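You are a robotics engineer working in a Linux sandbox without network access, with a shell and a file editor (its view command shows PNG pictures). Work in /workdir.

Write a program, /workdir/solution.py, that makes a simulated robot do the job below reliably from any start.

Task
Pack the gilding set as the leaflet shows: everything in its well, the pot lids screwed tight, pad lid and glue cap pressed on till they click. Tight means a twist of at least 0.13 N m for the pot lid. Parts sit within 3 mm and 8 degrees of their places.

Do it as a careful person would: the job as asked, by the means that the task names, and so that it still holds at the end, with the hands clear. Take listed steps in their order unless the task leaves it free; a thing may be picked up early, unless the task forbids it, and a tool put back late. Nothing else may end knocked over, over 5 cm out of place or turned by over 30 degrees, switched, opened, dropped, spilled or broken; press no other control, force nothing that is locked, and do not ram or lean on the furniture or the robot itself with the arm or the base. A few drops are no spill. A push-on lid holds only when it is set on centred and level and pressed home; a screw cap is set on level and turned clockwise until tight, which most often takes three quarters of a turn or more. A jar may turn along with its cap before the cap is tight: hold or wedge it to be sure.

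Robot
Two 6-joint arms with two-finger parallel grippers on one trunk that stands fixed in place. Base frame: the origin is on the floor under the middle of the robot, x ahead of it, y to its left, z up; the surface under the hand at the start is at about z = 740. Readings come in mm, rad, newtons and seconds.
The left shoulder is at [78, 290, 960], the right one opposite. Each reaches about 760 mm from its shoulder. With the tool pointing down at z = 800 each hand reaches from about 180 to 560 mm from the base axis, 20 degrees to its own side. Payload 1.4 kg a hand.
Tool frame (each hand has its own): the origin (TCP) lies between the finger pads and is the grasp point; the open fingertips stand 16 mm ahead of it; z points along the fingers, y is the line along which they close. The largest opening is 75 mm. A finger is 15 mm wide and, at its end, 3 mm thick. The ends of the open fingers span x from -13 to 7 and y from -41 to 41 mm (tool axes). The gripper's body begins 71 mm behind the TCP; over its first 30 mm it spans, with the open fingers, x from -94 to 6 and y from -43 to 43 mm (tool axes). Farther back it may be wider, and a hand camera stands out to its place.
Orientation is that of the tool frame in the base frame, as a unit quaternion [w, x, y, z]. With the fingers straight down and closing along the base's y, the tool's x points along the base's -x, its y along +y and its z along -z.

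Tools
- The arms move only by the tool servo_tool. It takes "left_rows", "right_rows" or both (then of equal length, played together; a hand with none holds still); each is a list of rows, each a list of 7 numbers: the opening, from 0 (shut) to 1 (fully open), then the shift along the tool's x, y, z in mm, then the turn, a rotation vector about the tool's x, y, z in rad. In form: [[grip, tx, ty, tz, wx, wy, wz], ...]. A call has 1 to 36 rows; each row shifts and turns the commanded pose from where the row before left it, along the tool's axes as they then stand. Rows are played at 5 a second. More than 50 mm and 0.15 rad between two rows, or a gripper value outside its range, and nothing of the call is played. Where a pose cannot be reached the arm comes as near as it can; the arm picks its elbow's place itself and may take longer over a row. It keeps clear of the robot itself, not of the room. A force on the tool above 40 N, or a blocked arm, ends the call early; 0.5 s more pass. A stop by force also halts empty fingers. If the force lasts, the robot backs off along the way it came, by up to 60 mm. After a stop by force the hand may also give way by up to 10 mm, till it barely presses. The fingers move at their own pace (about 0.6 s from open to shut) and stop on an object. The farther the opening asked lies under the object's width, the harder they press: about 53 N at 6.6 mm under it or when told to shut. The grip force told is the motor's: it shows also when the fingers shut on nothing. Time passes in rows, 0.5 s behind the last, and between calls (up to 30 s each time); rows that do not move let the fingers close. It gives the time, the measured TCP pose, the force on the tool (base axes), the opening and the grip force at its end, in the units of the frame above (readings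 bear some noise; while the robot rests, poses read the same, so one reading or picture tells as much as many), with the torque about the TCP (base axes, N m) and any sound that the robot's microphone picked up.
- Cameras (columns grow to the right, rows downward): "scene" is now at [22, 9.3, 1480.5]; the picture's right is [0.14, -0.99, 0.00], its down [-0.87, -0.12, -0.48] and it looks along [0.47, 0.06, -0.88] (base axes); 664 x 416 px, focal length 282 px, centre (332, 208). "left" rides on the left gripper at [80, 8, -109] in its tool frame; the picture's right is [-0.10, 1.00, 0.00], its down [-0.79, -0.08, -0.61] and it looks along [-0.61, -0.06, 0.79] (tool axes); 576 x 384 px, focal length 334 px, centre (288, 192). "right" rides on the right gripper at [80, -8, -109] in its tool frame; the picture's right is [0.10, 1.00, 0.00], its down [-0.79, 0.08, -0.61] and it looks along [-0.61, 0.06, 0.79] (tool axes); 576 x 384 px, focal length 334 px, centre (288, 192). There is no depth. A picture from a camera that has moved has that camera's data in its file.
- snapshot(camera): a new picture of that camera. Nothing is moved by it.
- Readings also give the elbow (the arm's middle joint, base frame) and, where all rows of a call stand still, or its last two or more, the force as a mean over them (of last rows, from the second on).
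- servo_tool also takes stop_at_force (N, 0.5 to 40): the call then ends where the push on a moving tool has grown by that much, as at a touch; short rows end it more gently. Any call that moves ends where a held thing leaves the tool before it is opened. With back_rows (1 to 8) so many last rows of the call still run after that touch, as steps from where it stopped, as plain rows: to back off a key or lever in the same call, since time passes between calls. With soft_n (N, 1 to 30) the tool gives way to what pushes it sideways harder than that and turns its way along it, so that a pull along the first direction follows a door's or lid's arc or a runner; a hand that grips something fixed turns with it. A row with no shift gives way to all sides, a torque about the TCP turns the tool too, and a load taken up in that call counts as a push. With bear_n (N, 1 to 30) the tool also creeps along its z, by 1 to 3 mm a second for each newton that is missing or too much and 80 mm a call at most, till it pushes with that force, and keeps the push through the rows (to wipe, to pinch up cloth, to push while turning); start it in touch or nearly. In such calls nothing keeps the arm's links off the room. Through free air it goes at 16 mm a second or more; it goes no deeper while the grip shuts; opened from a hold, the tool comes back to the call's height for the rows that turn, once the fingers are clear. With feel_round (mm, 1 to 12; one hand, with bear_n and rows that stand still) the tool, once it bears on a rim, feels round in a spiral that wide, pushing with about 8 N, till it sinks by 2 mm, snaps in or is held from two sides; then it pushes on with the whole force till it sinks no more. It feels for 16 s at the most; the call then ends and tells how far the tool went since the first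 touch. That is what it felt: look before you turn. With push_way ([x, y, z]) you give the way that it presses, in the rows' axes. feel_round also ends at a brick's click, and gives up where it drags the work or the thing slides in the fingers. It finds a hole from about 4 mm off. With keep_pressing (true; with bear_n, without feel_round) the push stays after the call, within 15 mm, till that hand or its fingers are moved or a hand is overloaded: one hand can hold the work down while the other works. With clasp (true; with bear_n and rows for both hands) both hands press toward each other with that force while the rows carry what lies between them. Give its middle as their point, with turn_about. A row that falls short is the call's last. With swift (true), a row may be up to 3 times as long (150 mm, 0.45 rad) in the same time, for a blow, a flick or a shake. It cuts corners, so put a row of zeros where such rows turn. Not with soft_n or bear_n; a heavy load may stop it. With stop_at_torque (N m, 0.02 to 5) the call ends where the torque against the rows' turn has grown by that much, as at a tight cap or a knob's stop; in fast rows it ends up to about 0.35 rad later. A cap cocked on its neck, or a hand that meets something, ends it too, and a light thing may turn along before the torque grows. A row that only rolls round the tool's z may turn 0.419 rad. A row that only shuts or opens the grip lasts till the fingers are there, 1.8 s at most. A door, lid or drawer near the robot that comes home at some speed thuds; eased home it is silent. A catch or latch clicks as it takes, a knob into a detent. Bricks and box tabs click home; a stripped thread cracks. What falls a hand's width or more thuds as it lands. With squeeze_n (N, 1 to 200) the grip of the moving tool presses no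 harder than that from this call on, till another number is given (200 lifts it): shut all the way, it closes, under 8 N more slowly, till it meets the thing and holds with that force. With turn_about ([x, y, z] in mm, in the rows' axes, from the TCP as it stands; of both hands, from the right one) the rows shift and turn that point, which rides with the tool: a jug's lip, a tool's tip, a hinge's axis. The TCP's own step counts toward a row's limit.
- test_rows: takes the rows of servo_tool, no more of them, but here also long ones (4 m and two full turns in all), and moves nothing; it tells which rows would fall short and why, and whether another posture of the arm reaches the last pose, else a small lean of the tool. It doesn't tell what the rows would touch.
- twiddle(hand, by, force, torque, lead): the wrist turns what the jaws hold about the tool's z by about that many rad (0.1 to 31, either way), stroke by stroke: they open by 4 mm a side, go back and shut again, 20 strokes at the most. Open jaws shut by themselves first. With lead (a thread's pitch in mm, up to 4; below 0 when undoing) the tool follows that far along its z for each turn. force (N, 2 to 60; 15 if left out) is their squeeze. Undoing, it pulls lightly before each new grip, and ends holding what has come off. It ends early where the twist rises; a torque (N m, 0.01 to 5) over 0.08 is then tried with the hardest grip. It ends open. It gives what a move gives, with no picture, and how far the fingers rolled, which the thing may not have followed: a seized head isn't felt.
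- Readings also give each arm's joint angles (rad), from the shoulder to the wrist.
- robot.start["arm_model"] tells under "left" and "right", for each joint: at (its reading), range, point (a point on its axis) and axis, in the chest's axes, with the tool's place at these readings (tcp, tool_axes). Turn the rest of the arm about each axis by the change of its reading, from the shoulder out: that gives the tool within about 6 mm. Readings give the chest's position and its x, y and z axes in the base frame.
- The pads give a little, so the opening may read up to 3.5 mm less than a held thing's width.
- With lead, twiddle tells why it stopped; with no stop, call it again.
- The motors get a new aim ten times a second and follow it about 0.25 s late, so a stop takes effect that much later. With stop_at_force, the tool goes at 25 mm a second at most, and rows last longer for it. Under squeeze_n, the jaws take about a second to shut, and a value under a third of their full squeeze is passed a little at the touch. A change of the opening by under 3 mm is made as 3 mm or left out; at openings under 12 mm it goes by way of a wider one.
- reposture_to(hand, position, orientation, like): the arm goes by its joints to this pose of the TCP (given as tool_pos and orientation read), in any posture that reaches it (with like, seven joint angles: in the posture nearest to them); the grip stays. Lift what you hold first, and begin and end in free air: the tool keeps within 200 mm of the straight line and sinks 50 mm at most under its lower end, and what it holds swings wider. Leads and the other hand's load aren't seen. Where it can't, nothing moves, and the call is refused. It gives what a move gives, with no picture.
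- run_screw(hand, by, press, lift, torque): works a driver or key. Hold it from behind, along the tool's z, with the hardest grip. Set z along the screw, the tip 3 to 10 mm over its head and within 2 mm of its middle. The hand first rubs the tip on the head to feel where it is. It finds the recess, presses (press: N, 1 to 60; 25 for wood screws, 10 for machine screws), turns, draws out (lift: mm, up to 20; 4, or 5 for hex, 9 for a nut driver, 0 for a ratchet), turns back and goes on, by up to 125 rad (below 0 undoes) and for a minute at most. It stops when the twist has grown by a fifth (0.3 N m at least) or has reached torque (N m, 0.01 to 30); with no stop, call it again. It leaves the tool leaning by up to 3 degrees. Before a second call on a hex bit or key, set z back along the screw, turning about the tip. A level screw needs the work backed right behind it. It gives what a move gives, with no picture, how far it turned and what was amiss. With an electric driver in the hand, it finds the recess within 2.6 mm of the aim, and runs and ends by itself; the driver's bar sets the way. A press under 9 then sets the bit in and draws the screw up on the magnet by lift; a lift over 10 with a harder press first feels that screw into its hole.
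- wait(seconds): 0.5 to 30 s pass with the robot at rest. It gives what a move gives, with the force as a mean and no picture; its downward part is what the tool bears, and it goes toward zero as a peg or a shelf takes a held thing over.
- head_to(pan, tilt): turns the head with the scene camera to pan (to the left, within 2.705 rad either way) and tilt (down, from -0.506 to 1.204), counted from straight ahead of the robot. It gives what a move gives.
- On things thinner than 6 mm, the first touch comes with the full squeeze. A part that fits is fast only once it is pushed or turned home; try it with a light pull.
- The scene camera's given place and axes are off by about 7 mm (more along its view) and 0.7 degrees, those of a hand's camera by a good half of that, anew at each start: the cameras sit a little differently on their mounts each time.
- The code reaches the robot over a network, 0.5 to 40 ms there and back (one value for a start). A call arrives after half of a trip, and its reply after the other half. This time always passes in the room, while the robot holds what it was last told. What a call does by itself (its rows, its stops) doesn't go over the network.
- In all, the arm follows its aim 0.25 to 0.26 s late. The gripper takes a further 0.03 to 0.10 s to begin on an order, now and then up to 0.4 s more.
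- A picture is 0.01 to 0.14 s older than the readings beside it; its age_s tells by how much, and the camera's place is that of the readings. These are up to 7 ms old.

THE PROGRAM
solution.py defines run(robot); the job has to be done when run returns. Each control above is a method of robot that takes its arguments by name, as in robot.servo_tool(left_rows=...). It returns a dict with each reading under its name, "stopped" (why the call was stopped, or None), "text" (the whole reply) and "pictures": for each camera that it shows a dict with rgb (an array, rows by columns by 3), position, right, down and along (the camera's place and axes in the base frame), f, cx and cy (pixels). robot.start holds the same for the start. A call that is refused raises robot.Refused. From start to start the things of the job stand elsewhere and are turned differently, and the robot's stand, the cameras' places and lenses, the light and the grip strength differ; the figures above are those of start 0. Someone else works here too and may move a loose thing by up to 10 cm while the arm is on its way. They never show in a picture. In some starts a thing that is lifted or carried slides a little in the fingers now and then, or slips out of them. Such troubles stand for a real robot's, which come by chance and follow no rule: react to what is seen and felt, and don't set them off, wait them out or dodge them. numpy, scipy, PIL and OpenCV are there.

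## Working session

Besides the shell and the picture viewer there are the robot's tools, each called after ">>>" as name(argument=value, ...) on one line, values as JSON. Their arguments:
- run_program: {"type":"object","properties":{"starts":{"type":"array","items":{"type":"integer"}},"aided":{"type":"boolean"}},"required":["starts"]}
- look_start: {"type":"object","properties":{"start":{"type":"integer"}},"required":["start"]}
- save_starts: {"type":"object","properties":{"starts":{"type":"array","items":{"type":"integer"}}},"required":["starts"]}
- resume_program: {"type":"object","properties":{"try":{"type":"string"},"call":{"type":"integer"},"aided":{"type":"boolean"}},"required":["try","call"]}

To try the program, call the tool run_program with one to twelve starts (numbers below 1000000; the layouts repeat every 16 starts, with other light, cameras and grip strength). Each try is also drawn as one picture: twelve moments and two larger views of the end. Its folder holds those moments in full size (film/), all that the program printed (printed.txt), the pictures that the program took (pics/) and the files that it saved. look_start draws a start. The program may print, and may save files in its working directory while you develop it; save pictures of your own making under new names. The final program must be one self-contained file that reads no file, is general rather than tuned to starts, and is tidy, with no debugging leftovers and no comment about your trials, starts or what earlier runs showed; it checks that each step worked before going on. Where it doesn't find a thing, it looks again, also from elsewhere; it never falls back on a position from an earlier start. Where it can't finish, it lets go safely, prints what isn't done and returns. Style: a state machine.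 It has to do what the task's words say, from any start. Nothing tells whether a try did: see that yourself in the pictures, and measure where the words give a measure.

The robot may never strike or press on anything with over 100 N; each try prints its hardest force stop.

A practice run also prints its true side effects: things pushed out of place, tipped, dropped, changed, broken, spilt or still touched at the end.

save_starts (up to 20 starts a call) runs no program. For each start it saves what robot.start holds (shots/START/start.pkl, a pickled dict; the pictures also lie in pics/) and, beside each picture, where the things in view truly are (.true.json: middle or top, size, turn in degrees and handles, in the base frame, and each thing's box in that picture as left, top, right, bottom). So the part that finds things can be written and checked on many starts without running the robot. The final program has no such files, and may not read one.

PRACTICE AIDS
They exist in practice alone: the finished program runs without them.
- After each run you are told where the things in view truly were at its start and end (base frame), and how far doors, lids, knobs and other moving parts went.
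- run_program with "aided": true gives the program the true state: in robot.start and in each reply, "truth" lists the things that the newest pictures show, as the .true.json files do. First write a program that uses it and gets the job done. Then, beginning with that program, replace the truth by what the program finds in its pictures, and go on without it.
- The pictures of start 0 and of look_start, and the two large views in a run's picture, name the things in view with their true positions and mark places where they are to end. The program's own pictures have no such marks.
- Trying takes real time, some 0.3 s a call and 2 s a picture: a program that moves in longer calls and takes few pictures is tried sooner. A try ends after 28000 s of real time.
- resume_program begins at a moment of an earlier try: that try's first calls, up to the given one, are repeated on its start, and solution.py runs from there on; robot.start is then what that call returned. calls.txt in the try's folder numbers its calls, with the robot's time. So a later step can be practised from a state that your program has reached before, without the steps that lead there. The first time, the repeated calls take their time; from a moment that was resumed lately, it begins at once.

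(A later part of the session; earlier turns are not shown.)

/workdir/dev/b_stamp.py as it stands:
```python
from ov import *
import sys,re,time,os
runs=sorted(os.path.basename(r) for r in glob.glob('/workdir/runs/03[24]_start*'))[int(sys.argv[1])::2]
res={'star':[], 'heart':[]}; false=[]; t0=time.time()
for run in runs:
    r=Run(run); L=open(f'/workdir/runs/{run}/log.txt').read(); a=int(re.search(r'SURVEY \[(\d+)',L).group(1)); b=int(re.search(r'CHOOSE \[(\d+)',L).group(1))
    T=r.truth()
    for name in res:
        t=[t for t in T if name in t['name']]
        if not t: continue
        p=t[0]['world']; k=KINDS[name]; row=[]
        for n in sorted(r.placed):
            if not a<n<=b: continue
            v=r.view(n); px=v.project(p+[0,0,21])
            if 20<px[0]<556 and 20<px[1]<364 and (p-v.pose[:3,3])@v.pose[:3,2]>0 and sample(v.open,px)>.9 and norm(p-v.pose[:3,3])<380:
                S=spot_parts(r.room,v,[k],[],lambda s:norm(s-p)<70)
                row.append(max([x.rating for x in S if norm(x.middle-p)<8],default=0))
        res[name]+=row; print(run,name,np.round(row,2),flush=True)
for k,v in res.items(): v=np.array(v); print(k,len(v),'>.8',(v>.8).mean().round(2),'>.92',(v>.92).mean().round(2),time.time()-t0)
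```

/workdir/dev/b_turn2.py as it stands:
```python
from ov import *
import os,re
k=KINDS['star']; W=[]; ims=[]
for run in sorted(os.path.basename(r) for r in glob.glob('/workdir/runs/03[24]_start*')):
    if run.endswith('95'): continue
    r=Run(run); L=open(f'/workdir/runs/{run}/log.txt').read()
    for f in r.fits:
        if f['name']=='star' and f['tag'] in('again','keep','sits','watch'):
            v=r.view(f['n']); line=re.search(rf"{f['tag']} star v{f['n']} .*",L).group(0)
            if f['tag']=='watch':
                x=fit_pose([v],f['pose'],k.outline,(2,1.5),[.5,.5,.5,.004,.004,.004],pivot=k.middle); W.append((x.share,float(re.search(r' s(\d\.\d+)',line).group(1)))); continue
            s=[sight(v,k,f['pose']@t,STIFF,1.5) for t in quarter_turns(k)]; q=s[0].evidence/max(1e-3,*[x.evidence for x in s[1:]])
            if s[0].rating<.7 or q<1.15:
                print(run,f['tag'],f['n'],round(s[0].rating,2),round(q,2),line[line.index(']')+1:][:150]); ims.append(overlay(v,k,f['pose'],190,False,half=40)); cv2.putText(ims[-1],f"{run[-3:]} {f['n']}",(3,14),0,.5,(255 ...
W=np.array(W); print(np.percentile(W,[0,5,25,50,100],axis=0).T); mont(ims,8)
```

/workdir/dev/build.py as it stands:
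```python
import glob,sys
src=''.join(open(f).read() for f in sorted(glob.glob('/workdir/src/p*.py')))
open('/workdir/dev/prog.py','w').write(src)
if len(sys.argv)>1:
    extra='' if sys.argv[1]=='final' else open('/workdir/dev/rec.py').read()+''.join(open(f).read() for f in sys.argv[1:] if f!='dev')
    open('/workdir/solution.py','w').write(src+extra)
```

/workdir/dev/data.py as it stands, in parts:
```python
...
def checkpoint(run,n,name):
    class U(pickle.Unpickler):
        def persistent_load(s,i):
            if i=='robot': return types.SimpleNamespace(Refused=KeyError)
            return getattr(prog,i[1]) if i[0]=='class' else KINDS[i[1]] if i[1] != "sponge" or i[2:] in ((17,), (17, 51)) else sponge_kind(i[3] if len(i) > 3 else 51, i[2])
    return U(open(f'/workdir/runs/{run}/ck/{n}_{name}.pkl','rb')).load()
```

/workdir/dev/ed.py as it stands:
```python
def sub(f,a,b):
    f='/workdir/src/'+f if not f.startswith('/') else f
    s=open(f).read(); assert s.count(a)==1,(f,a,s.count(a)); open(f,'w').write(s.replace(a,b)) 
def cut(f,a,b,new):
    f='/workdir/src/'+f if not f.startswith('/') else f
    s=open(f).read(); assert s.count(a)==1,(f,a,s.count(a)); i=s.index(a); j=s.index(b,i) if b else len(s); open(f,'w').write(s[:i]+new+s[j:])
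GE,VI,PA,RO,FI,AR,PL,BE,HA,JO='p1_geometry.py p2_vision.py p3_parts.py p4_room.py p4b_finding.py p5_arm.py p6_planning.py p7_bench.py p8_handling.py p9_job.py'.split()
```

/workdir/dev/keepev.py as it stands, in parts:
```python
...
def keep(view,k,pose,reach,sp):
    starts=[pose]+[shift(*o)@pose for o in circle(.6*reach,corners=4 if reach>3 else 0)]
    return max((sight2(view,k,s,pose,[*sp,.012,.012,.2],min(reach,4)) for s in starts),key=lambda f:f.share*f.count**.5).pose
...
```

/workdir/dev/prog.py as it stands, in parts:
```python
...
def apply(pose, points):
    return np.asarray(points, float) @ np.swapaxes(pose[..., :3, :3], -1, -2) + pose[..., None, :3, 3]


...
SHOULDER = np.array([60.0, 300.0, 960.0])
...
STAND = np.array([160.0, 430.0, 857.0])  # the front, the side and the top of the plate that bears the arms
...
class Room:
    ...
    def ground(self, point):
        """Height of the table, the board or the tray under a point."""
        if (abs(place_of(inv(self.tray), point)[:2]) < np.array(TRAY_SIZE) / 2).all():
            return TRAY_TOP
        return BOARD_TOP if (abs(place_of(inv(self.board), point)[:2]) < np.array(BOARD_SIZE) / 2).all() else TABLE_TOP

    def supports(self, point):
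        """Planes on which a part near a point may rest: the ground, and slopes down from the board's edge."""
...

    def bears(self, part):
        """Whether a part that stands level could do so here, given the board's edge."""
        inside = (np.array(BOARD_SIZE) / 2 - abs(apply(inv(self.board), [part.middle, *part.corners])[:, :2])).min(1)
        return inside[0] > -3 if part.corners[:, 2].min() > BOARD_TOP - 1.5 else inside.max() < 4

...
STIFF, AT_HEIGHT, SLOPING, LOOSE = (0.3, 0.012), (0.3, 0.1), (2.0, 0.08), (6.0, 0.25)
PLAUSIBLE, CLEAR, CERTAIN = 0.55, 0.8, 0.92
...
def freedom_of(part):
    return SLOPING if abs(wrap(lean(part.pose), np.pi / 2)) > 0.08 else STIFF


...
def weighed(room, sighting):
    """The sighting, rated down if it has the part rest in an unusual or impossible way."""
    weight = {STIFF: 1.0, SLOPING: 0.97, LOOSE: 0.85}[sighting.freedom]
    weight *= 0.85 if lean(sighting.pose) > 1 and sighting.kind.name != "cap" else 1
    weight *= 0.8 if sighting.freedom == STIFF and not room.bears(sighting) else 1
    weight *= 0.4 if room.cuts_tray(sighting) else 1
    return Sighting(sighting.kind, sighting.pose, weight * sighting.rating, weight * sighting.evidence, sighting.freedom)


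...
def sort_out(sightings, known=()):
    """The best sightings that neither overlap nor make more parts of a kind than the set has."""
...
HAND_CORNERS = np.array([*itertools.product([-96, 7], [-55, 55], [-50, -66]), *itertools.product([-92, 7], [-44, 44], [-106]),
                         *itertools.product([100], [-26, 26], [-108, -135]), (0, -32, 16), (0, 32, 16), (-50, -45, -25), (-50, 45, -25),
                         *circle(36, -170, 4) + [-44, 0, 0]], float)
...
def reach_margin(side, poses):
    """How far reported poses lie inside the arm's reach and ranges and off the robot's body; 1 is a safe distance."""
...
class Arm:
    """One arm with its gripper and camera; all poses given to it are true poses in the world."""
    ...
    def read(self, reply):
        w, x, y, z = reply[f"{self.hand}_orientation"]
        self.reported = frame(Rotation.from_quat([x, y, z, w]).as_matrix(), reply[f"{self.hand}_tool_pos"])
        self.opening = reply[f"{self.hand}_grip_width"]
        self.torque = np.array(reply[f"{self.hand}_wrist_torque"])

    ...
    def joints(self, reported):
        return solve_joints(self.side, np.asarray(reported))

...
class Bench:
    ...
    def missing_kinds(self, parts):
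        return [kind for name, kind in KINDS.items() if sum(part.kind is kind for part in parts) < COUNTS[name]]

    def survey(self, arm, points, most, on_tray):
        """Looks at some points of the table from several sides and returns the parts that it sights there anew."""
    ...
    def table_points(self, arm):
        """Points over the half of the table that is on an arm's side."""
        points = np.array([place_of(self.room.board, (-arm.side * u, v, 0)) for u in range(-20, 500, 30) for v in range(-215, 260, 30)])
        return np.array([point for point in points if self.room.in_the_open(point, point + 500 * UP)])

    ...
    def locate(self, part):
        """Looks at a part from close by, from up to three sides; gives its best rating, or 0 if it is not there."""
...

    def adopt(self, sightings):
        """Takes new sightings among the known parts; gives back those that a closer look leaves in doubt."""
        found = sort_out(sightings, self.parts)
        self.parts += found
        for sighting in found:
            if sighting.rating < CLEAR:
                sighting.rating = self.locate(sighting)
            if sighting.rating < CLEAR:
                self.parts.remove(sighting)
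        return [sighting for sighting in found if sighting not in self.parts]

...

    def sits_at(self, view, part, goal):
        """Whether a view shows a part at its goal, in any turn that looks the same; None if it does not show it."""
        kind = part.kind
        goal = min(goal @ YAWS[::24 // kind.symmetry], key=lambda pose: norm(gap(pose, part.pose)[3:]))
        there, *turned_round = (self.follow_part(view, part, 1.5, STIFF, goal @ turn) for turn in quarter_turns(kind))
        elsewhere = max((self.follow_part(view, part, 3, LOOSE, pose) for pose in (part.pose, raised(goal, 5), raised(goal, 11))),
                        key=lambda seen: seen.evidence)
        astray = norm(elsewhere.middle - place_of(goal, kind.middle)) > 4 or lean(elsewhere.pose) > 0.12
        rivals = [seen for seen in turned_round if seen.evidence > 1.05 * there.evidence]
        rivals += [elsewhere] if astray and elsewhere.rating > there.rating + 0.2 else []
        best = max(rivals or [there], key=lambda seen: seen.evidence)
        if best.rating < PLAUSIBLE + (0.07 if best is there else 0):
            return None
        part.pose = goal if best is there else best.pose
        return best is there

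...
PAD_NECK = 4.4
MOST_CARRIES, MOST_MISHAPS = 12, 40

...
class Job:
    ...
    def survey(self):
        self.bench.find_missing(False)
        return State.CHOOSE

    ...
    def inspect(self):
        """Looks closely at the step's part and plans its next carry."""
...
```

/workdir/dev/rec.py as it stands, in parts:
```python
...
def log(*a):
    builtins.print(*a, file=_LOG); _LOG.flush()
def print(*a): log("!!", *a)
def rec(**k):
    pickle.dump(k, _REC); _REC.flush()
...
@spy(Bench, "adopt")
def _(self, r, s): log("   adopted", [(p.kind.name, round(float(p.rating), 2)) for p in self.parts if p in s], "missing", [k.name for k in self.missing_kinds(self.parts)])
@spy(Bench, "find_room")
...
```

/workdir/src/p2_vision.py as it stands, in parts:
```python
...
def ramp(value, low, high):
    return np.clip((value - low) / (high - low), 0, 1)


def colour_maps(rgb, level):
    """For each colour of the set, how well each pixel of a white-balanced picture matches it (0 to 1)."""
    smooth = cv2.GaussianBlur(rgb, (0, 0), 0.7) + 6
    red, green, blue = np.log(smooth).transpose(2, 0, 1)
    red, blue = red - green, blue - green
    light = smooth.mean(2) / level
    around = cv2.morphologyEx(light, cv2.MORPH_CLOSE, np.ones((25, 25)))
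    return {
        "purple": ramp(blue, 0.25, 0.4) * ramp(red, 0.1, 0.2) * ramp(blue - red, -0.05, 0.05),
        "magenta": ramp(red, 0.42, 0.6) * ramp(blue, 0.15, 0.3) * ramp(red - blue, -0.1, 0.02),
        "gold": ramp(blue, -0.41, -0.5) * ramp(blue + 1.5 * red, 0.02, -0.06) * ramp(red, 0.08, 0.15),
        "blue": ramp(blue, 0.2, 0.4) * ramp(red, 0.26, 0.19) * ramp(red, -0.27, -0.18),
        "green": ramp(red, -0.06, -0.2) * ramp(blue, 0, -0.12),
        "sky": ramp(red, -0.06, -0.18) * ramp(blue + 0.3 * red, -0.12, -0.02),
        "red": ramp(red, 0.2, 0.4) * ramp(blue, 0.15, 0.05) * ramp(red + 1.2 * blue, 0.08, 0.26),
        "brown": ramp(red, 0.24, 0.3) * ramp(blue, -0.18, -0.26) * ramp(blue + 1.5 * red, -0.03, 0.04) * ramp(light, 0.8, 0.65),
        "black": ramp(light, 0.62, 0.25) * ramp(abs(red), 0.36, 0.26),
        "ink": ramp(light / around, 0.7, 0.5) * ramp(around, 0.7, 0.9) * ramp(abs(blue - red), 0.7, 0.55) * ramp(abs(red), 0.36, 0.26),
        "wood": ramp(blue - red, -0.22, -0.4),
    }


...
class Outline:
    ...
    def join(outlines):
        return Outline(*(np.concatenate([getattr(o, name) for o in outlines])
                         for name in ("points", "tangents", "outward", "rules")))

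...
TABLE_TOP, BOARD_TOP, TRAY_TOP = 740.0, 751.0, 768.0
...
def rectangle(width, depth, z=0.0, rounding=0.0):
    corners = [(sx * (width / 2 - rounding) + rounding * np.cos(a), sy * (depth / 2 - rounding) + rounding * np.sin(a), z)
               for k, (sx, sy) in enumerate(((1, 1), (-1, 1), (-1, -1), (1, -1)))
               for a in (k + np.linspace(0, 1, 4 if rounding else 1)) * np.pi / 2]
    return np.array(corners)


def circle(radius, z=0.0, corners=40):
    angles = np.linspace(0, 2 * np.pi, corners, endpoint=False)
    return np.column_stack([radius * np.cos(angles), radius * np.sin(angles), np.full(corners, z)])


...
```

View /workdir/v/a.png

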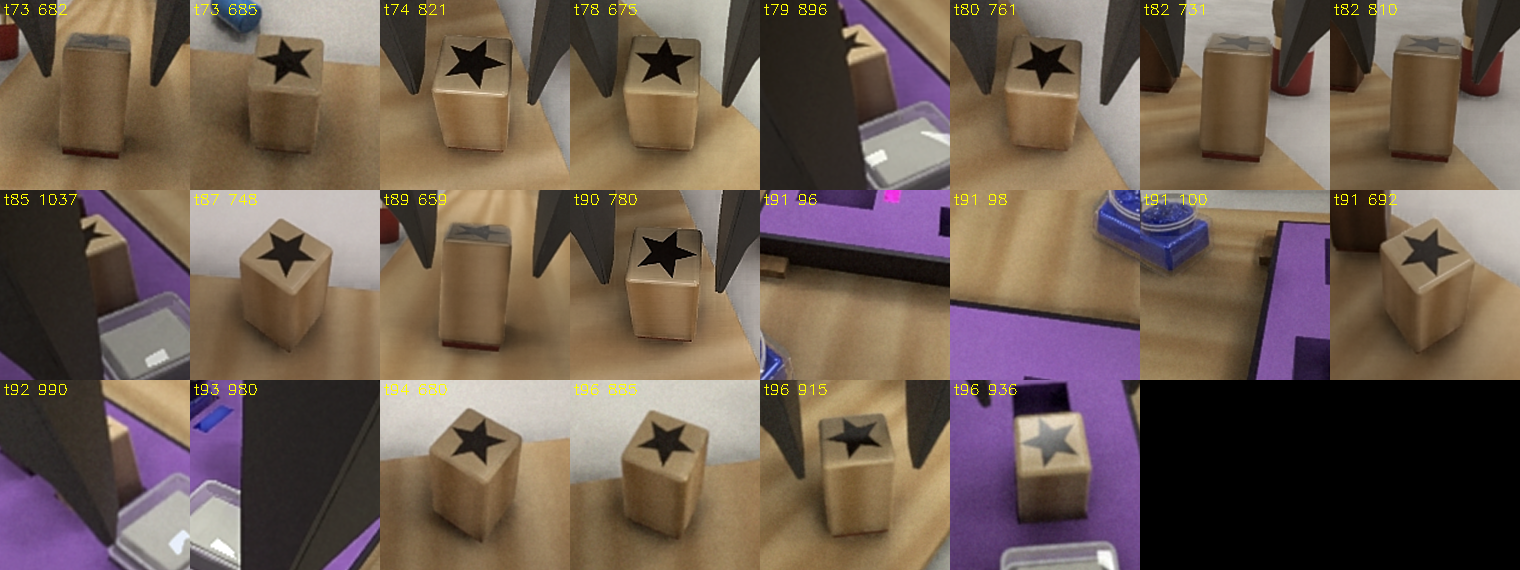

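```bash
cd /workdir/dev; cat > e45.py <<'E'
from ed import *
sub(VI,'ramp(around, 0.7, 0.9)','ramp(around, 0.35, 0.5)')
cut(BE,'    def adopt(self, sightings):','    def sits_at(','''    def adopt(self, sightings, wary):
        """Takes new sightings among the known parts; gives back those that a closer look leaves in doubt."""
        found = sort_out(sightings, self.parts)
        self.parts += found
        for sighting in found:
            if wary or sighting.rating < CERTAIN:
                sighting.rating = self.locate(sighting)
            if sighting.rating < CLEAR:
                self.parts.remove(sighting)
        return [sighting for sighting in found if sighting not in self.parts]

    def find_missing(self, anew):
        """Surveys the table; parts that are sought anew may also be on the tray."""
        doubtful = []
        for _ in range(3):
            sightings = []
            for arm in sorted(self.arms, key=lambda arm: arm not in self.unparked):
                if self.missing_kinds(self.parts + [seen for seen in sort_out(sightings, self.parts) if seen.rating > CERTAIN]):
                    sightings += self.survey(arm, self.table_points(arm), 7, anew)
            doubtful += self.adopt(sightings, anew)
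        self.parts += sort_out(doubtful, self.parts)

    def find_near(self, point):
        points = np.vstack([circle(radius, BOARD_TOP, 10) + point * [1, 1, 0] for radius in (15, 50, 85, 115)])
        self.adopt(self.survey(max(self.arms, key=lambda arm: arm.side * point[1]), points, 4, True), True)

''')
sub(JO,'MOST_CARRIES, MOST_MISHAPS = 12, 40','MOST_CARRIES, MOST_MISHAPS = 16, 40')
sub('/workdir/dev/rec.py','def _(self, r, s): log("   adopted"','def _(self, r, s, *a): log("   adopted"')
E
./py e45.py; ./py build.py; (./py b_stamp.py 0 > /tmp/b0.txt & ./py b_stamp.py 1 > /tmp/b1.txt; wait); grep -h "'>\|>.8" /tmp/b0.txt /tmp/b1.txt; ./py b_turn2.py | cut -c1-100
```

```text
star 38 >.8 0.92 >.92 0.84 22.092527866363525
heart 37 >.8 1.0 >.92 0.97 22.09256649017334
star 36 >.8 0.89 >.92 0.89 19.123375415802002
heart 34 >.8 0.97 >.92 0.97 19.12341594696045
032_start73 keep 682 0.36 0.96  False r0.43 est-true [-1.1 -0.5 -1.4] tilt 1/0 yaw -90/-90
032_start76 sits 993 0.8 1.1  True [r0.73 e5.5 [-1.  -2.7  0.2] 0] [r1.04 e9.3 [-0.1 -0.8  1.1] 1] [
032_start79 sits 896 0.83 1.03  True [r0.53 e3.9 [-0.3 -0.   0. ] 0] [r0.71 e5.8 [-0.2  0.2  0.1] 1]
032_start82 keep 731 0.38 0.91  True r0.46 est-true [ 0.6 -1.9 -0. ] tilt 1/0 yaw 151/150
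032_start82 keep 810 0.55 1.08  True r0.88 est-true [-1.8 -0.5  1.2] tilt 1/0 yaw 150/151
032_start85 sits 1037 0.83 1.15  True [r0.49 e3.4 [-0.7  0.4 -0. ] 0] [r1.13 e11.3 [-0.9  0.8  1.9] 
034_start89 keep 659 0.45 0.94  True r0.58 est-true [-0.5 -1.8 -0.2] tilt 1/0 yaw -90/-90
034_start91 again 96 0.21 0.95  None est-true [101.2 493.1  -9. ] tilt 90/0 yaw 152/-20
034_start91 again 98 0.04 0.74  None est-true [101.2 493.1  -9. ] tilt 90/0 yaw 152/-20
034_start91 again 100 0.27 0.98  None est-true [101.2 493.1  -9. ] tilt 90/0 yaw 152/-20
034_start92 keep 813 0.97 1.15  True r1.05 est-true [-0.4 -2.   0.7] tilt 2/0 yaw -156/-156
034_start92 sits 990 0.38 0.95  True [r0.68 e5.1 [-0.9 -2.7  0.2] 0] [r0.95 e8.2 [ 0.4 -0.   2. ] 1]
034_start93 sits 980 0.0 0.0  True [r0.75 e5.7 [-0.7 -2.4  0.2] 0] [r1.04 e9.4 [-0.1 -1.   0.8] 1] [
034_start96 sits 936 0.54 2.01  None [r0.41 e3.5 [-0.2 -0.8  0. ] 1] [r0.48 e4.1 [-0.1 -0.2  1.1] 1]
[[0.37 0.47 0.7  0.83 0.98]
 [0.41 0.49 0.81 0.87 1.01]]
```

```bash
cd /workdir/dev; sed -i 's/ramp(around, 0.35, 0.5)/ramp(around, 0.3, 0.85)/' ../src/p2_vision.py; ./py build.py; (./py b_stamp.py 0 > /tmp/b0.txt & ./py b_stamp.py 1 > /tmp/b1.txt; wait); grep -h ">.8" /tmp/b0.txt /tmp/b1.txt; ./py b_turn2.py | cut -c1-50; grep -h "robot's body\|out of reach" ../runs/03[124]_start*/log.txt | cut -c1-220; cat > t_100.py <<'E'
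from data import *
job=checkpoint('034_start100',187,'inspect'); b=job.bench; arm=b.arms[0]
def stop(self,commands,*a,**k):
    P=np.array(commands); J=self.joints(P)
    for i,p in enumerate(P):
        c=apply(p,HAND_CORNERS); print(i+1,p[:3,3].round(),J[i].round(2),reach_margin(self.side,p[None]).round(1),'stand',(abs(c)-STAND).max(-1).min().round(),'post',norm(c[:,:2]-SHOULDER[:2],axis=1).min().round(),c[norm(c[:,:2]-SHOULDER[:2],axis=1).argmin()].round(),'mast',norm(c[:,:2],axis=1).min().round(), c[norm(c[:,:2],axis=1).argmin()].round())
    raise SystemExit
Arm.follow=stop
job.inspect()
E
./py t_100.py
```

```text
star 38 >.8 0.95 >.92 0.87 19.86975932121277
heart 37 >.8 1.0 >.92 0.97 19.869797468185425
star 36 >.8 0.94 >.92 0.94 19.132338285446167
heart 34 >.8 0.97 >.92 0.97 19.13237714767456
032_start73 keep 682 0.36 0.96  False r0.43 est-tr
032_start76 sits 993 0.8 1.13  True [r0.73 e5.5 [-
032_start79 sits 896 0.83 1.03  True [r0.53 e3.9 [
032_start82 keep 731 0.38 0.91  True r0.46 est-tru
032_start82 keep 810 0.54 1.07  True r0.88 est-tru
032_start85 sits 1037 0.83 1.14  True [r0.49 e3.4 
034_start89 keep 659 0.45 0.96  True r0.58 est-tru
034_start91 again 96 0.2 0.96  None est-true [101.
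034_start91 again 98 0.04 0.74  None est-true [101
034_start91 again 100 0.27 0.97  None est-true [10
034_start92 keep 813 0.97 1.15  True r1.05 est-tru
034_start92 sits 990 0.38 0.95  True [r0.68 e5.1 [
034_start93 sits 980 0.0 0.0  True [r0.75 e5.7 [-0
034_start96 sits 936 0.54 2.01  None [r0.41 e3.5 [
[[0.37 0.47 0.7  0.83 0.98]
 [0.41 0.49 0.81 0.87 1.01]]
  [188 366.7] servo_tool {} STOP: stopped in row 14 (left hand): the arm was blocked (arm near the robot's body); the commanded pose is now the measured one | stops so far: 1 / stopped in row 14 (left hand): the arm was 
!! INSPECT: stopped in row 14 (left hand): the arm was blocked (arm near the robot's body); the commanded pose is now the measured one
  [193 373.1] servo_tool {} STOP: None | left hand out of reach, approached as far as the arm can: row 6 (row 6: the arm would meet the robot's body; short by 21.0 mm and 0.0 rad) / stops so far: 1
1 [464.  72. 852.] [ 0.52  0.85  1.11  1.11  1.35 -1.02] [5.4] stand 251.0 post 393.0 [440. 199. 962.] mast 414.0 [414. -12. 925.]
2 [445.  77. 852.] [ 0.52  0.79  1.22  1.08  1.34 -1.01] [6.5] stand 233.0 post 377.0 [423. 198. 936.] mast 397.0 [397.  -6. 926.]
3 [425.  83. 853.] [ 0.53  0.72  1.33  1.05  1.33 -1.01] [6.9] stand 215.0 post 359.0 [406. 205. 938.] mast 379.0 [379.   0. 928.]
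4 [405.  91. 860.] [ 0.53  0.65  1.43  1.05  1.32 -1.01] [7.] stand 196.0 post 339.0 [388. 212. 945.] mast 360.0 [360.   8. 936.]
5 [380. 100. 857.] [ 0.54  0.57  1.56  1.01  1.31 -1.01] [7.5] stand 172.0 post 316.0 [366. 221. 943.] mast 337.0 [336.  17. 934.]
6 [354. 111. 863.] [ 0.54  0.49  1.68  1.01  1.29 -1.01] [7.5] stand 148.0 post 291.0 [343. 232. 950.] mast 313.0 [312.  28. 941.]
7 [325. 123. 859.] [ 0.55  0.41  1.82  0.97  1.28 -1.01] [8.] stand 121.0 post 263.0 [317. 244. 946.] mast 288.0 [285.  40. 938.]
8 [297. 136. 869.] [ 0.56  0.3   1.92  0.99  1.27 -1.01] [7.8] stand 94.0 post 235.0 [291. 257. 956.] mast 264.0 [259.  53. 949.]
9 [269. 150. 879.] [ 0.56  0.2   2.02  1.02  1.26 -1.  ] [7.4] stand 74.0 post 207.0 [265. 271. 967.] mast 241.0 [232.  67. 960.]
10 [242. 164. 887.] [ 0.57  0.09  2.12  1.05  1.25 -1.  ] [6.2] stand 47.0 post 180.0 [240. 285. 975.] mast 221.0 [206.  81. 968.]
11 [215. 178. 891.] [ 0.57 -0.01  2.2   1.07  1.24 -1.  ] [3.6] stand 28.0 post 155.0 [215. 298. 980.] mast 204.0 [181.  95. 973.]
12 [193. 189. 885.] [ 0.58 -0.08  2.3   1.06  1.23 -1.  ] [2.8] stand 23.0 post 132.0 [155. 207. 947.] mast 192.0 [160. 106. 968.]
13 [199. 185. 868.] [ 0.58 -0.02  2.32  0.98  1.23 -1.  ] [0.3] stand 5.0 post 140.0 [161. 203. 929.] mast 195.0 [166. 102. 950.]
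14 [208. 179. 849.] [ 0.58  0.07  2.32  0.9   1.23 -1.  ] [1.4] stand 13.0 post 150.0 [210. 299. 938.] mast 200.0 [175.  96. 932.]
15 [215. 174. 832.] [ 0.58  0.14  2.32  0.83  1.23 -1.  ] [2.4] stand 20.0 post 158.0 [218. 295. 921.] mast 204.0 [182.  91. 914.]
16 [221. 170. 815.] [ 0.58  0.21  2.32  0.76  1.23 -1.  ] [2.9] stand 23.0 post 164.0 [223. 291. 904.] mast 207.0 [188.  87. 898.]
```

```bash
cd /workdir/dev; cat > e46.py <<'E'
from ed import *
sub(FI,'''    weight *= 0.4 if room.cuts_tray''','''    weight *= 0.75 if freedom_of(sighting) != STIFF and room.is_flat(sighting.middle) else 1
    weight *= 0.4 if room.cuts_tray''')
sub(RO,'''    def bears(self, part):''','''    def is_flat(self, point):
        """Whether nothing fixed is near a point for a part to lean on."""
        return len(self.supports(point)) == 1 and all(self.ground(point + corner) < TRAY_TOP for corner in rectangle(70, 70))

    def bears(self, part):''')
E
./py e46.py; ./py build.py; cat > tw.py <<'E'
import glob,re,sys
for f in sorted(glob.glob(f'/workdir/runs/{sys.argv[1]}_start*/log.txt')):
    out=[]
    for blk in open(f).read().split('\nSCREW')[1:]:
        blk=blk.split('\nCHECK')[0]; T=re.findall(r'turn \[(\d+)\] (\d) err.*? T \[(.*?)\] w',blk)
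        n=[int(t[0]) for t in T]; keep=[t for i,t in enumerate(T) if i+1<len(T) and n[i+1]==n[i]+1]
        out.append(f"{sum(int(t[1]) for t in keep)*10}:"+'/'.join(t[2].split()[2].lstrip('0') for t in keep[-4:]))
    print(f.split('/')[3][9:],'  '.join(out))
E
./py tw.py 034; for d in ../runs/03[24]_start*; do awk '/^INSERT|^COVER|^PRESS/{s=$0} /push.*\[0\. 0\. 0\.\]/{print FILENAME, s}' $d/log.txt; done | cut -c9-100 | sed 's/\/log.txt//' | uniq -c
```

```text
100 460:.07/.06/.29/.21  490:.06/.19/.38/.44  460:.04/.05/.26/.22  470:.07/.13/.43/.24
86 460:.07/.04/.25/.24  460:.07/.06/.22/.23  460:.08/.05/.25/.28  470:.07/.26/.19/.35
87 460:-0.02/.06/.21/.24  490:.03/.19/.57/.72  490:.04/.18/.87/.66  490:.01/.16/.52/.67
88 460:.01/.02/.26/.24  490:.08/.2/.43/.26  490:.05/.19/.52/.46  470:.07/.22/.19/.42
89 460:.1/.04/.23/.23  460:.06/.12/.21/.25  460:.01/.08/.21/.33  460:.11/.18/.42/.21
90 460:-0.01/.05/.26/.31  460:.14/.08/.24/.3  490:.04/.17/.62/.33  470:.13/.15/.28/.26
91 460:.04/.03/.21/.25  460:.03/.05/.24/.26  460:.07/.06/.21/.21  460:.09/.06/.21/.27
92 480:.06/.12/.68/.48  470:.08/.1/.27/.5  470:.06/.1/.23/.48  470:.13/.18/.24/.69
93 460:.03/.08/.21/.23  470:.06/.04/.24/.45  490:.08/.18/.38/.39  460:.06/.05/.21/.31
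94 460:.12/.09/.21/.25  470:.08/.22/.2/.51  470:.08/.26/.2/.65  460:.06/.07/.22/.26
95 490:.03/.2/.37/.28  460:.04/.06/.27/.24  490:.04/.15/.51/.33  490:.06/.19/.26/.37
96 460:.06/.06/.22/.28  460:.05/.08/.21/.26  460:.06/.06/.23/.31  490:.05/.16/.35/.43
      1 032_start71 INSERT [189] t338 real400 green pot into its well
      3 032_start71 COVER [487] t802 real1027 lid onto the green pot
      1 032_start71 INSERT [890] t1458 real1851 heart into its well
      2 032_start73 INSERT [751] t1230 real1463 heart into its well
      1 032_start73 PRESS [868] t1418 real1774 cap onto the dropper
      1 032_start74 INSERT [103] t213 real200 magenta pot into its well
      2 032_start74 INSERT [901] t1427 real1676 heart into its well
      2 032_start76 INSERT [104] t231 real216 magenta pot into its well
      1 032_start76 COVER [550] t905 real1122 lid onto the green pot
      1 032_start76 INSERT [791] t1286 real1586 star into its well
      1 032_start76 INSERT [861] t1388 real1759 brush into its well
      1 032_start76 INSERT [906] t1453 real1860 dropper into its well
      1 032_start78 INSERT [679] t1151 real1338 star into its well
      2 032_start78 INSERT [726] t1223 real1444 heart into its well
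      1 032_start79 COVER [472] t824 real964 lid onto the green pot
      3 032_start81 PRESS [690] t1175 real1345 pad lid onto the pad
      1 032_start82 COVER [293] t519 real625 lid onto the gold pot
      1 032_start82 INSERT [560] t953 real1127 pad into its well
      3 032_start82 INSERT [736] t1246 real1426 star into its well
      1 032_start83 INSERT [677] t1180 real1360 sponge into its well
      3 032_start83 INSERT [808] t1375 real1607 heart into its well
      1 032_start83 INSERT [879] t1488 real1809 heart into its well
      1 032_start84 INSERT [266] t523 real541 green pot into its well
      3 032_start84 COVER [407] t757 real845 lid onto the magenta pot
      3 032_start84 COVER [497] t920 real1070 lid onto the magenta pot
      3 032_start84 COVER [581] t1070 real1272 lid onto the magenta pot
      3 032_start84 COVER [658] t1212 real1478 lid onto the magenta pot
      3 032_start84 COVER [741] t1367 real1731 lid onto the magenta pot
      3 032_start84 COVER [824] t1516 real1970 lid onto the magenta pot
      1 032_start85 PRESS [767] t1222 real1433 pad lid onto the pad
      1 032_start85 INSERT [900] t1423 real1716 heart into its well
      2 034_start100 COVER [426] t749 real958 lid onto the blue pot
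      1 034_start86 COVER [217] t381 real445 lid onto the magenta pot
      2 034_start86 PRESS [658] t1092 real1558 pad lid onto the pad
      1 034_start88 INSERT [167] t347 real359 blue pot into its well
      2 034_start88 PRESS [683] t1183 real1580 pad lid onto the pad
      1 034_start88 INSERT [805] t1370 real1909 heart into its well
      1 034_start91 COVER [478] t862 real1107 lid onto the green pot
      1 034_start92 COVER [325] t582 real733 lid onto the gold pot
      2 034_start92 COVER [443] t777 real1051 lid onto the blue pot
      1 034_start92 INSERT [819] t1374 real1960 star into its well
      1 034_start93 COVER [216] t427 real483 lid onto the magenta pot
      2 034_start93 COVER [323] t596 real752 lid onto the gold pot
      1 034_start95 INSERT [799] t1415 real1808 heart into its well
      1 034_start96 INSERT [182] t382 real417 gold pot into its well
      3 034_start96 INSERT [225] t448 real538 blue pot into its well
      1 034_start96 COVER [599] t1059 real1513 lid onto the green pot
```

```bash
cd /workdir/runs; show(){ awk -v s="$2" 'index($0,s)==1{p=1;print;next} /^[A-Z]/{p=0} p' $1/log.txt | sed -E 's/drift \[[^]]*\]//; s/ F \[.*//; s/moved \[[^]]*\]//' | cut -c1-130; }; show 034_start100 "COVER [426]"; show 034_start92 "COVER [443]"; show 034_start93 "COVER [323]";  show 034_start91 "COVER [478]"; show 034_start96 "COVER [599]"
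```

```text
COVER [426] t749 real958 lid onto the blue pot
  [427 754.9] servo_tool {} STOP: None | stops so far: 1
   watch lid v428  s0.86 n82  est-true [-0.2  1.6  0.1] tilt 1/1 yaw -90/66
  [429 756.0] servo_tool {} STOP: None | stops so far: 1
   watch lid v430  s0.87 n84  est-true [-0.1  1.3  0.1] tilt 0/1 yaw -90/66
  [431 757.0] servo_tool {} STOP: None | stops so far: 1
   watch lid v432  s0.90 n86  est-true [0.  0.8 0.7] tilt 1/1 yaw -90/65
  [433 758.0] servo_tool {} STOP: None | stops so far: 1
  [434 759.1] servo_tool {} STOP: None | stops so far: 1
     push [434] [-0.  -0.  -0.3] err [ 0.4 -0.5  9.4 -0.2 -0.2 -0.1]
  [435 762.7] servo_tool {} STOP: None | stops so far: 1
     push [435] [-0.  -0.  -0.7] err [ 3.5 -1.4  9.4 -0.5 -0.6 -0. ]
  [436 766.6] servo_tool {} STOP: None | stops so far: 1
     push [436] [-0.  -0.  -0.7] err [ 3.5 -4.2  9.6 -0.8 -0.7 -0.3]
  [437 771.7] servo_tool {} STOP: None | stops so far: 1
     push [437] [-0.  -0.  -0.7] err [ 7.1 -4.3  9.6 -1.  -1.4  0.1]
  [438 778.5] servo_tool {} STOP: None | stops so far: 1
     push [438] [-0.  -0.  -0.7] err [ 7.3 -6.3 10.  -1.1 -1.9 -0.3]
  [439 779.8] servo_tool {} STOP: None | stops so far: 1
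     push [439] [-0.  -0.  -2.5] err [ 6.4 -6.4  8.8 -1.1 -1.6 -0.3]
  [440 781.3] servo_tool {} STOP: None | stops so far: 1
     push [440] [0. 0. 0.] err [-3.2 -3.1 13.1 -0.4  0.5 -0.3]
   watch lid v441  s0.72 n70  est-true [0.5 1.2 0.1] tilt 1/1 yaw -91/65
   watch lid v442  s0.69 n65  est-true [0.5 5.  1.1] tilt 1/1 yaw -91/65
  [443 782.5] servo_tool {} STOP: None | stops so far: 1
   watch lid v444  s0.84 n80  est-true [0.  4.6 1.2] tilt 0/0 yaw -90/65
  [445 783.5] servo_tool {} STOP: None | stops so far: 1
   watch lid v446  s0.82 n78  est-true [0.2 4.6 1.9] tilt 0/0 yaw -90/66
  [447 784.6] servo_tool {} STOP: None | stops so far: 1
  [448 785.5] servo_tool {} STOP: None | stops so far: 1
  [449 786.6] servo_tool {} STOP: None | stops so far: 1
     push [449] [-0.  -0.  -0.3] err [ 1.2 -0.3 10.6 -0.3 -0.1  0.1]
  [450 790.2] servo_tool {} STOP: None | stops so far: 1
     push [450] [-0.  -0.  -0.7] err [ 2.1 -1.9 10.4 -0.9 -0.2 -0.2]
  [451 794.1] servo_tool {} STOP: None | stops so far: 1
     push [451] [-0.  -0.  -0.7] err [ 3.4 -2.4 10.3 -1.2 -0.6 -0.4]
  [452 799.0] servo_tool {} STOP: None | stops so far: 1
     push [452] [-0.  -0.  -0.7] err [ 6.  -3.8 10.7 -1.4 -1.4 -0.5]
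  [453 805.6] servo_tool {} STOP: None | stops so far: 1
     push [453] [-0.  -0.  -0.7] err [ 9.1 -4.4 10.8 -1.2 -1.8 -0.5]
  [454 806.9] servo_tool {} STOP: None | stops so far: 1
     push [454] [-0.  -0.  -2.5] err [ 8.5 -5.1  9.8 -1.5 -1.7 -0.4]
  [455 808.5] servo_tool {} STOP: None | stops so far: 1
     push [455] [0. 0. 0.] err [-3.6 -0.6 12.3 -0.6  1.1 -0.4]
   watch lid v456  s0.43 n41  est-true [-0.2  4.8  0.7] tilt 1/2 yaw -91/65
   watch lid v457  s0.44 n44  est-true [-0.2 -1.1 -0.4] tilt 1/2 yaw -91/65
  [458 809.9] servo_tool {} STOP: None | stops so far: 1
   watch lid v459  s0.74 n72  est-true [ 0.1 -1.4  0.3] tilt 1/1 yaw -90/65
  [460 811.0] servo_tool {} STOP: None | stops so far: 1
   watch lid v461  s0.70 n69  est-true [ 0.7 -1.1  0.5] tilt 1/1 yaw -90/66
  [462 812.2] servo_tool {} STOP: None | stops so far: 1
     push [462] [-0.  -0.  -0.3] err [ 1.5  1.3  8.9 -0.  -0.3  0.2]
  [463 815.8] servo_tool {} STOP: None | stops so far: 1
     push [463] [-0.  -0.  -0.7] err [ 2.   1.5  5.5 -0.2 -0.2  0.4]
  [464 819.7] servo_tool {} STOP: None | stops so far: 1
     push [464] [-0.  -0.  -0.7] err [ 2.5  2.4  4.3 -0.1 -0.4  0.5]
  [465 821.0] servo_tool {} STOP: None | stops so far: 1
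     push [465] [-0.  -0.  -2.5] err [ 1.3  1.8  2.8  0.4 -0.1  0.5]
  [466 822.1] servo_tool {} STOP: None | stops so far: 1
     push [466] [-0.  -0.  -0.4] err [1.9 1.3 4.1 0.3 0.2 0.6]
  [467 823.3] servo_tool {'squeeze_n': 200} STOP: None | stops so far: 1
  [468 825.0] servo_tool {} STOP: None | stops so far: 1
COVER [443] t777 real1051 lid onto the blue pot
   watch lid v445  s0.62 n57  est-true [-0.1 -0.5  0.9] tilt 0/1 yaw 45/-12
   watch lid v447  s0.59 n55  est-true [ 0.6 -0.5  0.7] tilt 1/0 yaw 45/-12
   watch lid v449  s0.49 n45  est-true [ 0.3 -0.5 -0.1] tilt 0/1 yaw 45/-12
     push [454] [-0.  -0.  -0.3] err [-0.3  0.  11.3 -0.   0.  -0.1]
     push [455] [-0.  -0.  -0.7] err [ 2.   0.9  9.8  0.1 -0.4  0.3]
     push [456] [-0.  -0.  -0.7] err [-0.3  1.5  7.3  0.5  0.1  0.2]
     push [457] [-0.  -0.  -0.7] err [ 2.1 -0.4  8.8  0.2 -0.6  0.2]
     push [458] [-0.  -0.  -0.7] err [ 2.6  1.5  9.6  0.5 -0.4  0.5]
     push [459] [-0.  -0.  -2.5] err [ 1.7  1.5  8.2  0.1 -0.5  0.7]
     push [460] [0. 0. 0.] err [ 0.5  0.3 18.7  0.4  0.2  0.5]
   watch lid v461  s0.58 n54  est-true [ 0.1 -0.5  0. ] tilt 0/1 yaw 46/-11
   watch lid v462  s0.60 n53  est-true [-2.4  2.4  1.3] tilt 0/1 yaw 46/-11
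   watch lid v464  s0.65 n58  est-true [-2.4  2.1  1.4] tilt 1/1 yaw 46/-12
   watch lid v466  s0.45 n40  est-true [-2.3  2.7  1.3] tilt 0/1 yaw 45/-12
     push [470] [-0.  -0.  -0.3] err [ 1.5 -0.1 10.3 -0.2 -0.5  0.2]
     push [471] [-0.  -0.  -0.7] err [ 1.8 -2.  10.3 -0.4 -0.7  0.2]
     push [472] [-0.  -0.  -0.7] err [ 3.6 -2.  10.5 -0.7 -1.   0.2]
     push [473] [-0.  -0.  -0.7] err [ 3.9 -3.7 10.8 -0.6 -1.4  0.1]
     push [474] [-0.  -0.  -0.7] err [ 5.1 -0.9 11.3 -0.4 -1.4  0.6]
     push [475] [-0.  -0.  -2.5] err [ 4.3 -0.9  9.6 -0.4 -1.1  0.6]
     push [476] [0. 0. 0.] err [-1.1  1.9 10.6  0.3  0.3  0.5]
   watch lid v477  s0.43 n38  est-true [-1.6  2.   1.2] tilt 1/1 yaw 46/-11
   watch lid v478  s0.29 n27  est-true [ 2.3 -2.2 -0.4] tilt 1/1 yaw 46/-11
   watch lid v480  s0.35 n32  est-true [ 2.1 -1.7  0.3] tilt 1/1 yaw 46/-12
   watch lid v482  s0.38 n35  est-true [ 1.7 -1.6 -0.3] tilt 0/1 yaw 45/-12
     push [486] [-0.  -0.  -0.3] err [-0.5  0.3  8.9 -0.   0.  -0.1]
     push [487] [-0.  -0.  -0.7] err [ 1.5 -0.3  8.1 -0.5 -0.3  0.4]
     push [488] [-0.  -0.  -0.7] err [ 1.   0.8  6.1 -0.3 -0.1  0.3]
     push [489] [-0.  -0.  -0.7] err [ 1.   0.7  4.4 -0.1 -0.3  0.4]
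     push [490] [-0.  -0.  -2.5] err [-0.1  0.1  2.   0.1  0.   0.3]
     push [491] [-0.  -0.  -0.4] err [ 0.2 -0.7  2.4 -0.3 -0.3  0.5]
COVER [323] t596 real752 lid onto the gold pot
   watch lid v325  s0.65 n59  est-true [ 0.5 -0.6  0. ] tilt 1/1 yaw -104/162
   watch lid v327  s0.65 n59  est-true [ 0.5 -0.6  0. ] tilt 0/0 yaw -105/161
   watch lid v329  s0.59 n53  est-true [ 1.4 -0.7 -0.6] tilt 0/0 yaw -105/160
     push [334] [-0.  -0.  -0.3] err [ 0.   0.4  9.5 -0.  -0.  -0. ]
     push [335] [-0.  -0.  -0.7] err [ 1.9  0.4  9.2 -0.1 -0.3  0.2]
     push [336] [-0.  -0.  -0.7] err [ 1.5  1.9  9.3  0.3 -0.1  0.5]
     push [337] [-0.  -0.  -0.7] err [1.5 2.4 9.  0.3 0.1 0.6]
     push [338] [-0.  -0.  -0.7] err [ 2.7  2.4  9.2  0.2 -0.3  0.6]
     push [339] [-0.  -0.  -2.5] err [ 2.1  2.6  8.1  0.3 -0.1  0.6]
     push [340] [0. 0. 0.] err [ 1.1  2.8 18.9  0.4  0.1  0.6]
   watch lid v341  s0.61 n55  est-true [ 0.8 -0.9 -0.4] tilt 1/1 yaw -104/162
   watch lid v342  s0.68 n59  est-true [-2.2  0.9  1.5] tilt 1/1 yaw -104/162
   watch lid v344  s0.83 n74  est-true [-1.7 -0.5  0.7] tilt 1/1 yaw -104/162
   watch lid v346  s0.59 n52  est-true [-1.8  1.4  1.1] tilt 0/0 yaw -105/161
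     push [347] [-0.  -0.  -0.3] err [ 3.5 -1.1 10.2 -0.4 -0.5 -0.1]
     push [348] [-0.  -0.  -0.7] err [ 3.9 -2.  10.2 -0.5 -1.  -0.4]
     push [349] [-0.  -0.  -0.7] err [ 5.8 -3.7 10.1 -1.  -1.4 -0.7]
     push [350] [-0.  -0.  -0.7] err [ 6.6 -6.8  9.8 -1.3 -1.7 -0.9]
     push [351] [-0.  -0.  -0.7] err [ 8.9 -6.6 10.5 -1.6 -2.5 -0.8]
     push [352] [-0.  -0.  -2.5] err [ 6.7 -5.   9.1 -1.3 -1.7 -0.7]
     push [353] [0. 0. 0.] err [-0.5 -1.7 11.3 -0.3  0.2 -0.7]
   watch lid v354  s0.41 n37  est-true [-2.7  1.7  0.8] tilt 0/2 yaw -106/160
   watch lid v355  s0.43 n40  est-true [ 2.  -1.  -1.9] tilt 0/2 yaw -106/160
   watch lid v357  s0.49 n45  est-true [ 2.7 -2.  -0.9] tilt 1/3 yaw -106/160
   watch lid v359  s0.50 n46  est-true [ 2.3 -1.8 -1.5] tilt 0/2 yaw -105/160
     push [364] [-0.  -0.  -0.3] err [-0.2  1.4  7.4  0.1  0.2  0.2]
     push [365] [-0.  -0.  -0.7] err [ 2.1 -0.2  7.2 -0.3 -0.5  0.2]
     push [366] [-0.  -0.  -0.7] err [ 0.9 -0.5  4.  -0.1 -0.1  0.1]
     push [367] [-0.  -0.  -2.5] err [ 1.  -0.4  0.3 -0.1 -0.1  0.1]
     push [368] [-0.  -0.  -0.4] err [ 1.5 -0.4  0.9 -0.2 -0.2  0.2]
COVER [478] t862 real1107 lid onto the green pot
   watch lid v480  s0.78 n95  est-true [-0.8 -0.9  0.6] tilt 0/0 yaw -29/95
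   watch lid v482  s0.79 n97  est-true [-0.4 -0.5  0.2] tilt 1/1 yaw -30/95
   watch lid v484  s0.81 n99  est-true [-1.  -0.5  0.5] tilt 0/0 yaw -30/95
     push [485] [-0.  -0.  -0.3] err [ 0.2 -0.6 10.5 -0.1 -0.4  0. ]
     push [486] [-0.  -0.  -0.7] err [ 2.2 -2.3  9.7 -0.2 -0.7 -0.2]
     push [487] [-0.  -0.  -0.7] err [ 4.4 -2.2 10.  -0.4 -1.2 -0. ]
     push [488] [-0.  -0.  -0.7] err [ 0.9 -1.5  9.5 -0.2 -0.5 -0.2]
     push [489] [-0.  -0.  -0.7] err [ 1.8 -1.5  9.1 -0.2 -0.7 -0.3]
     push [490] [-0.  -0.  -2.5] err [ 2.  -1.3  8.7 -0.2 -0.9 -0.3]
     push [491] [0. 0. 0.] err [ 0.3 -0.5 19.   0.2  0.  -0.2]
   watch lid v492  s0.84 n104  est-true [-1.1 -0.9  0.1] tilt 0/1 yaw -30/95
   watch lid v493  s0.80 n97  est-true [-1.8 -2.4  3.7] tilt 0/1 yaw -30/95
   watch lid v495  s0.78 n94  est-true [-1.  -2.8  3.7] tilt 0/0 yaw -30/95
   watch lid v497  s0.78 n94  est-true [-1.4 -2.3  3.4] tilt 0/0 yaw -30/95
     push [501] [-0.  -0.  -0.3] err [-0.5 -0.1  7.8 -0.4 -0.1  0.2]
     push [502] [-0.  -0.  -0.7] err [-0.3  0.4  6.7 -0.4  0.2  0.3]
     push [503] [-0.  -0.  -0.7] err [ 0.5  0.8  7.1 -0.6  0.1  0.2]
     push [504] [-0.  -0.  -0.7] err [ 0.6  0.4  6.8 -0.5  0.3  0.2]
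     push [505] [-0.  -0.  -0.7] err [ 0.4  0.1  6.6 -0.4  0.   0.1]
     push [506] [-0.  -0.  -2.5] err [ 0.3 -0.1  5.9 -0.6 -0.1  0.1]
     push [507] [-0.  -0.  -0.4] err [ 0.1 -0.4  6.6 -0.8 -0.2  0.1]
COVER [599] t1059 real1513 lid onto the green pot
   watch lid v601  s0.69 n67  est-true [-0.4 -2.  -0.1] tilt 1/1 yaw -179/82
   watch lid v603  s0.74 n71  est-true [-0.6 -2.2 -0.8] tilt 1/1 yaw 180/81
   watch lid v605  s0.56 n54  est-true [-0.3 -2.3 -0. ] tilt 0/1 yaw 179/81
     push [609] [-0.  -0.  -0.3] err [-1.5  1.3  9.5  0.2  0.6  0.1]
     push [610] [-0.  -0.  -0.7] err [ 0.1  1.4  8.3 -0.1  0.   0.2]
     push [611] [-0.  -0.  -0.7] err [ 0.3  2.6  8.5  0.4 -0.   0.4]
     push [612] [-0.  -0.  -0.7] err [ 2.3  2.1  8.2  0.1 -0.5  0.5]
     push [613] [-0.  -0.  -0.7] err [ 1.2  2.7  7.9  0.1 -0.2  0.5]
     push [614] [-0.  -0.  -2.5] err [ 0.9  3.1  7.2  0.2 -0.1  0.5]
     push [615] [0. 0. 0.] err [-2.2  3.8 17.6  0.5  0.5  0.5]
   watch lid v616  s0.66 n64  est-true [-0.  -1.9 -0.1] tilt 1/1 yaw -179/82
   watch lid v617  s0.61 n57  est-true [-0.6  1.7  1.4] tilt 1/1 yaw -179/82
   watch lid v619  s0.73 n68  est-true [-0.9  1.6  0.7] tilt 1/0 yaw -179/82
   watch lid v621  s0.55 n51  est-true [-0.9  1.6  1.2] tilt 0/1 yaw 180/81
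     push [623] [-0.  -0.  -0.3] err [ 2.2 -1.7  9.6 -0.4 -0.6 -0.2]
     push [624] [-0.  -0.  -0.7] err [ 3.7 -2.3  9.6 -0.8 -0.9 -0.2]
     push [625] [-0.  -0.  -0.7] err [ 4.5 -4.2  9.8 -1.1 -1.3 -0.3]
     push [626] [-0.  -0.  -0.7] err [ 3.4 -4.5  9.7 -0.9 -1.1 -0.4]
     push [627] [-0.  -0.  -0.7] err [ 1.6 -0.8  7.9 -0.3 -0.3 -0. ]
     push [628] [-0.  -0.  -2.5] err [ 0.4  0.8  2.8 -0.   0.   0. ]
     push [629] [-0.  -0.  -0.4] err [ 0.7  0.3  3.4 -0.1 -0.1 -0.1]
```

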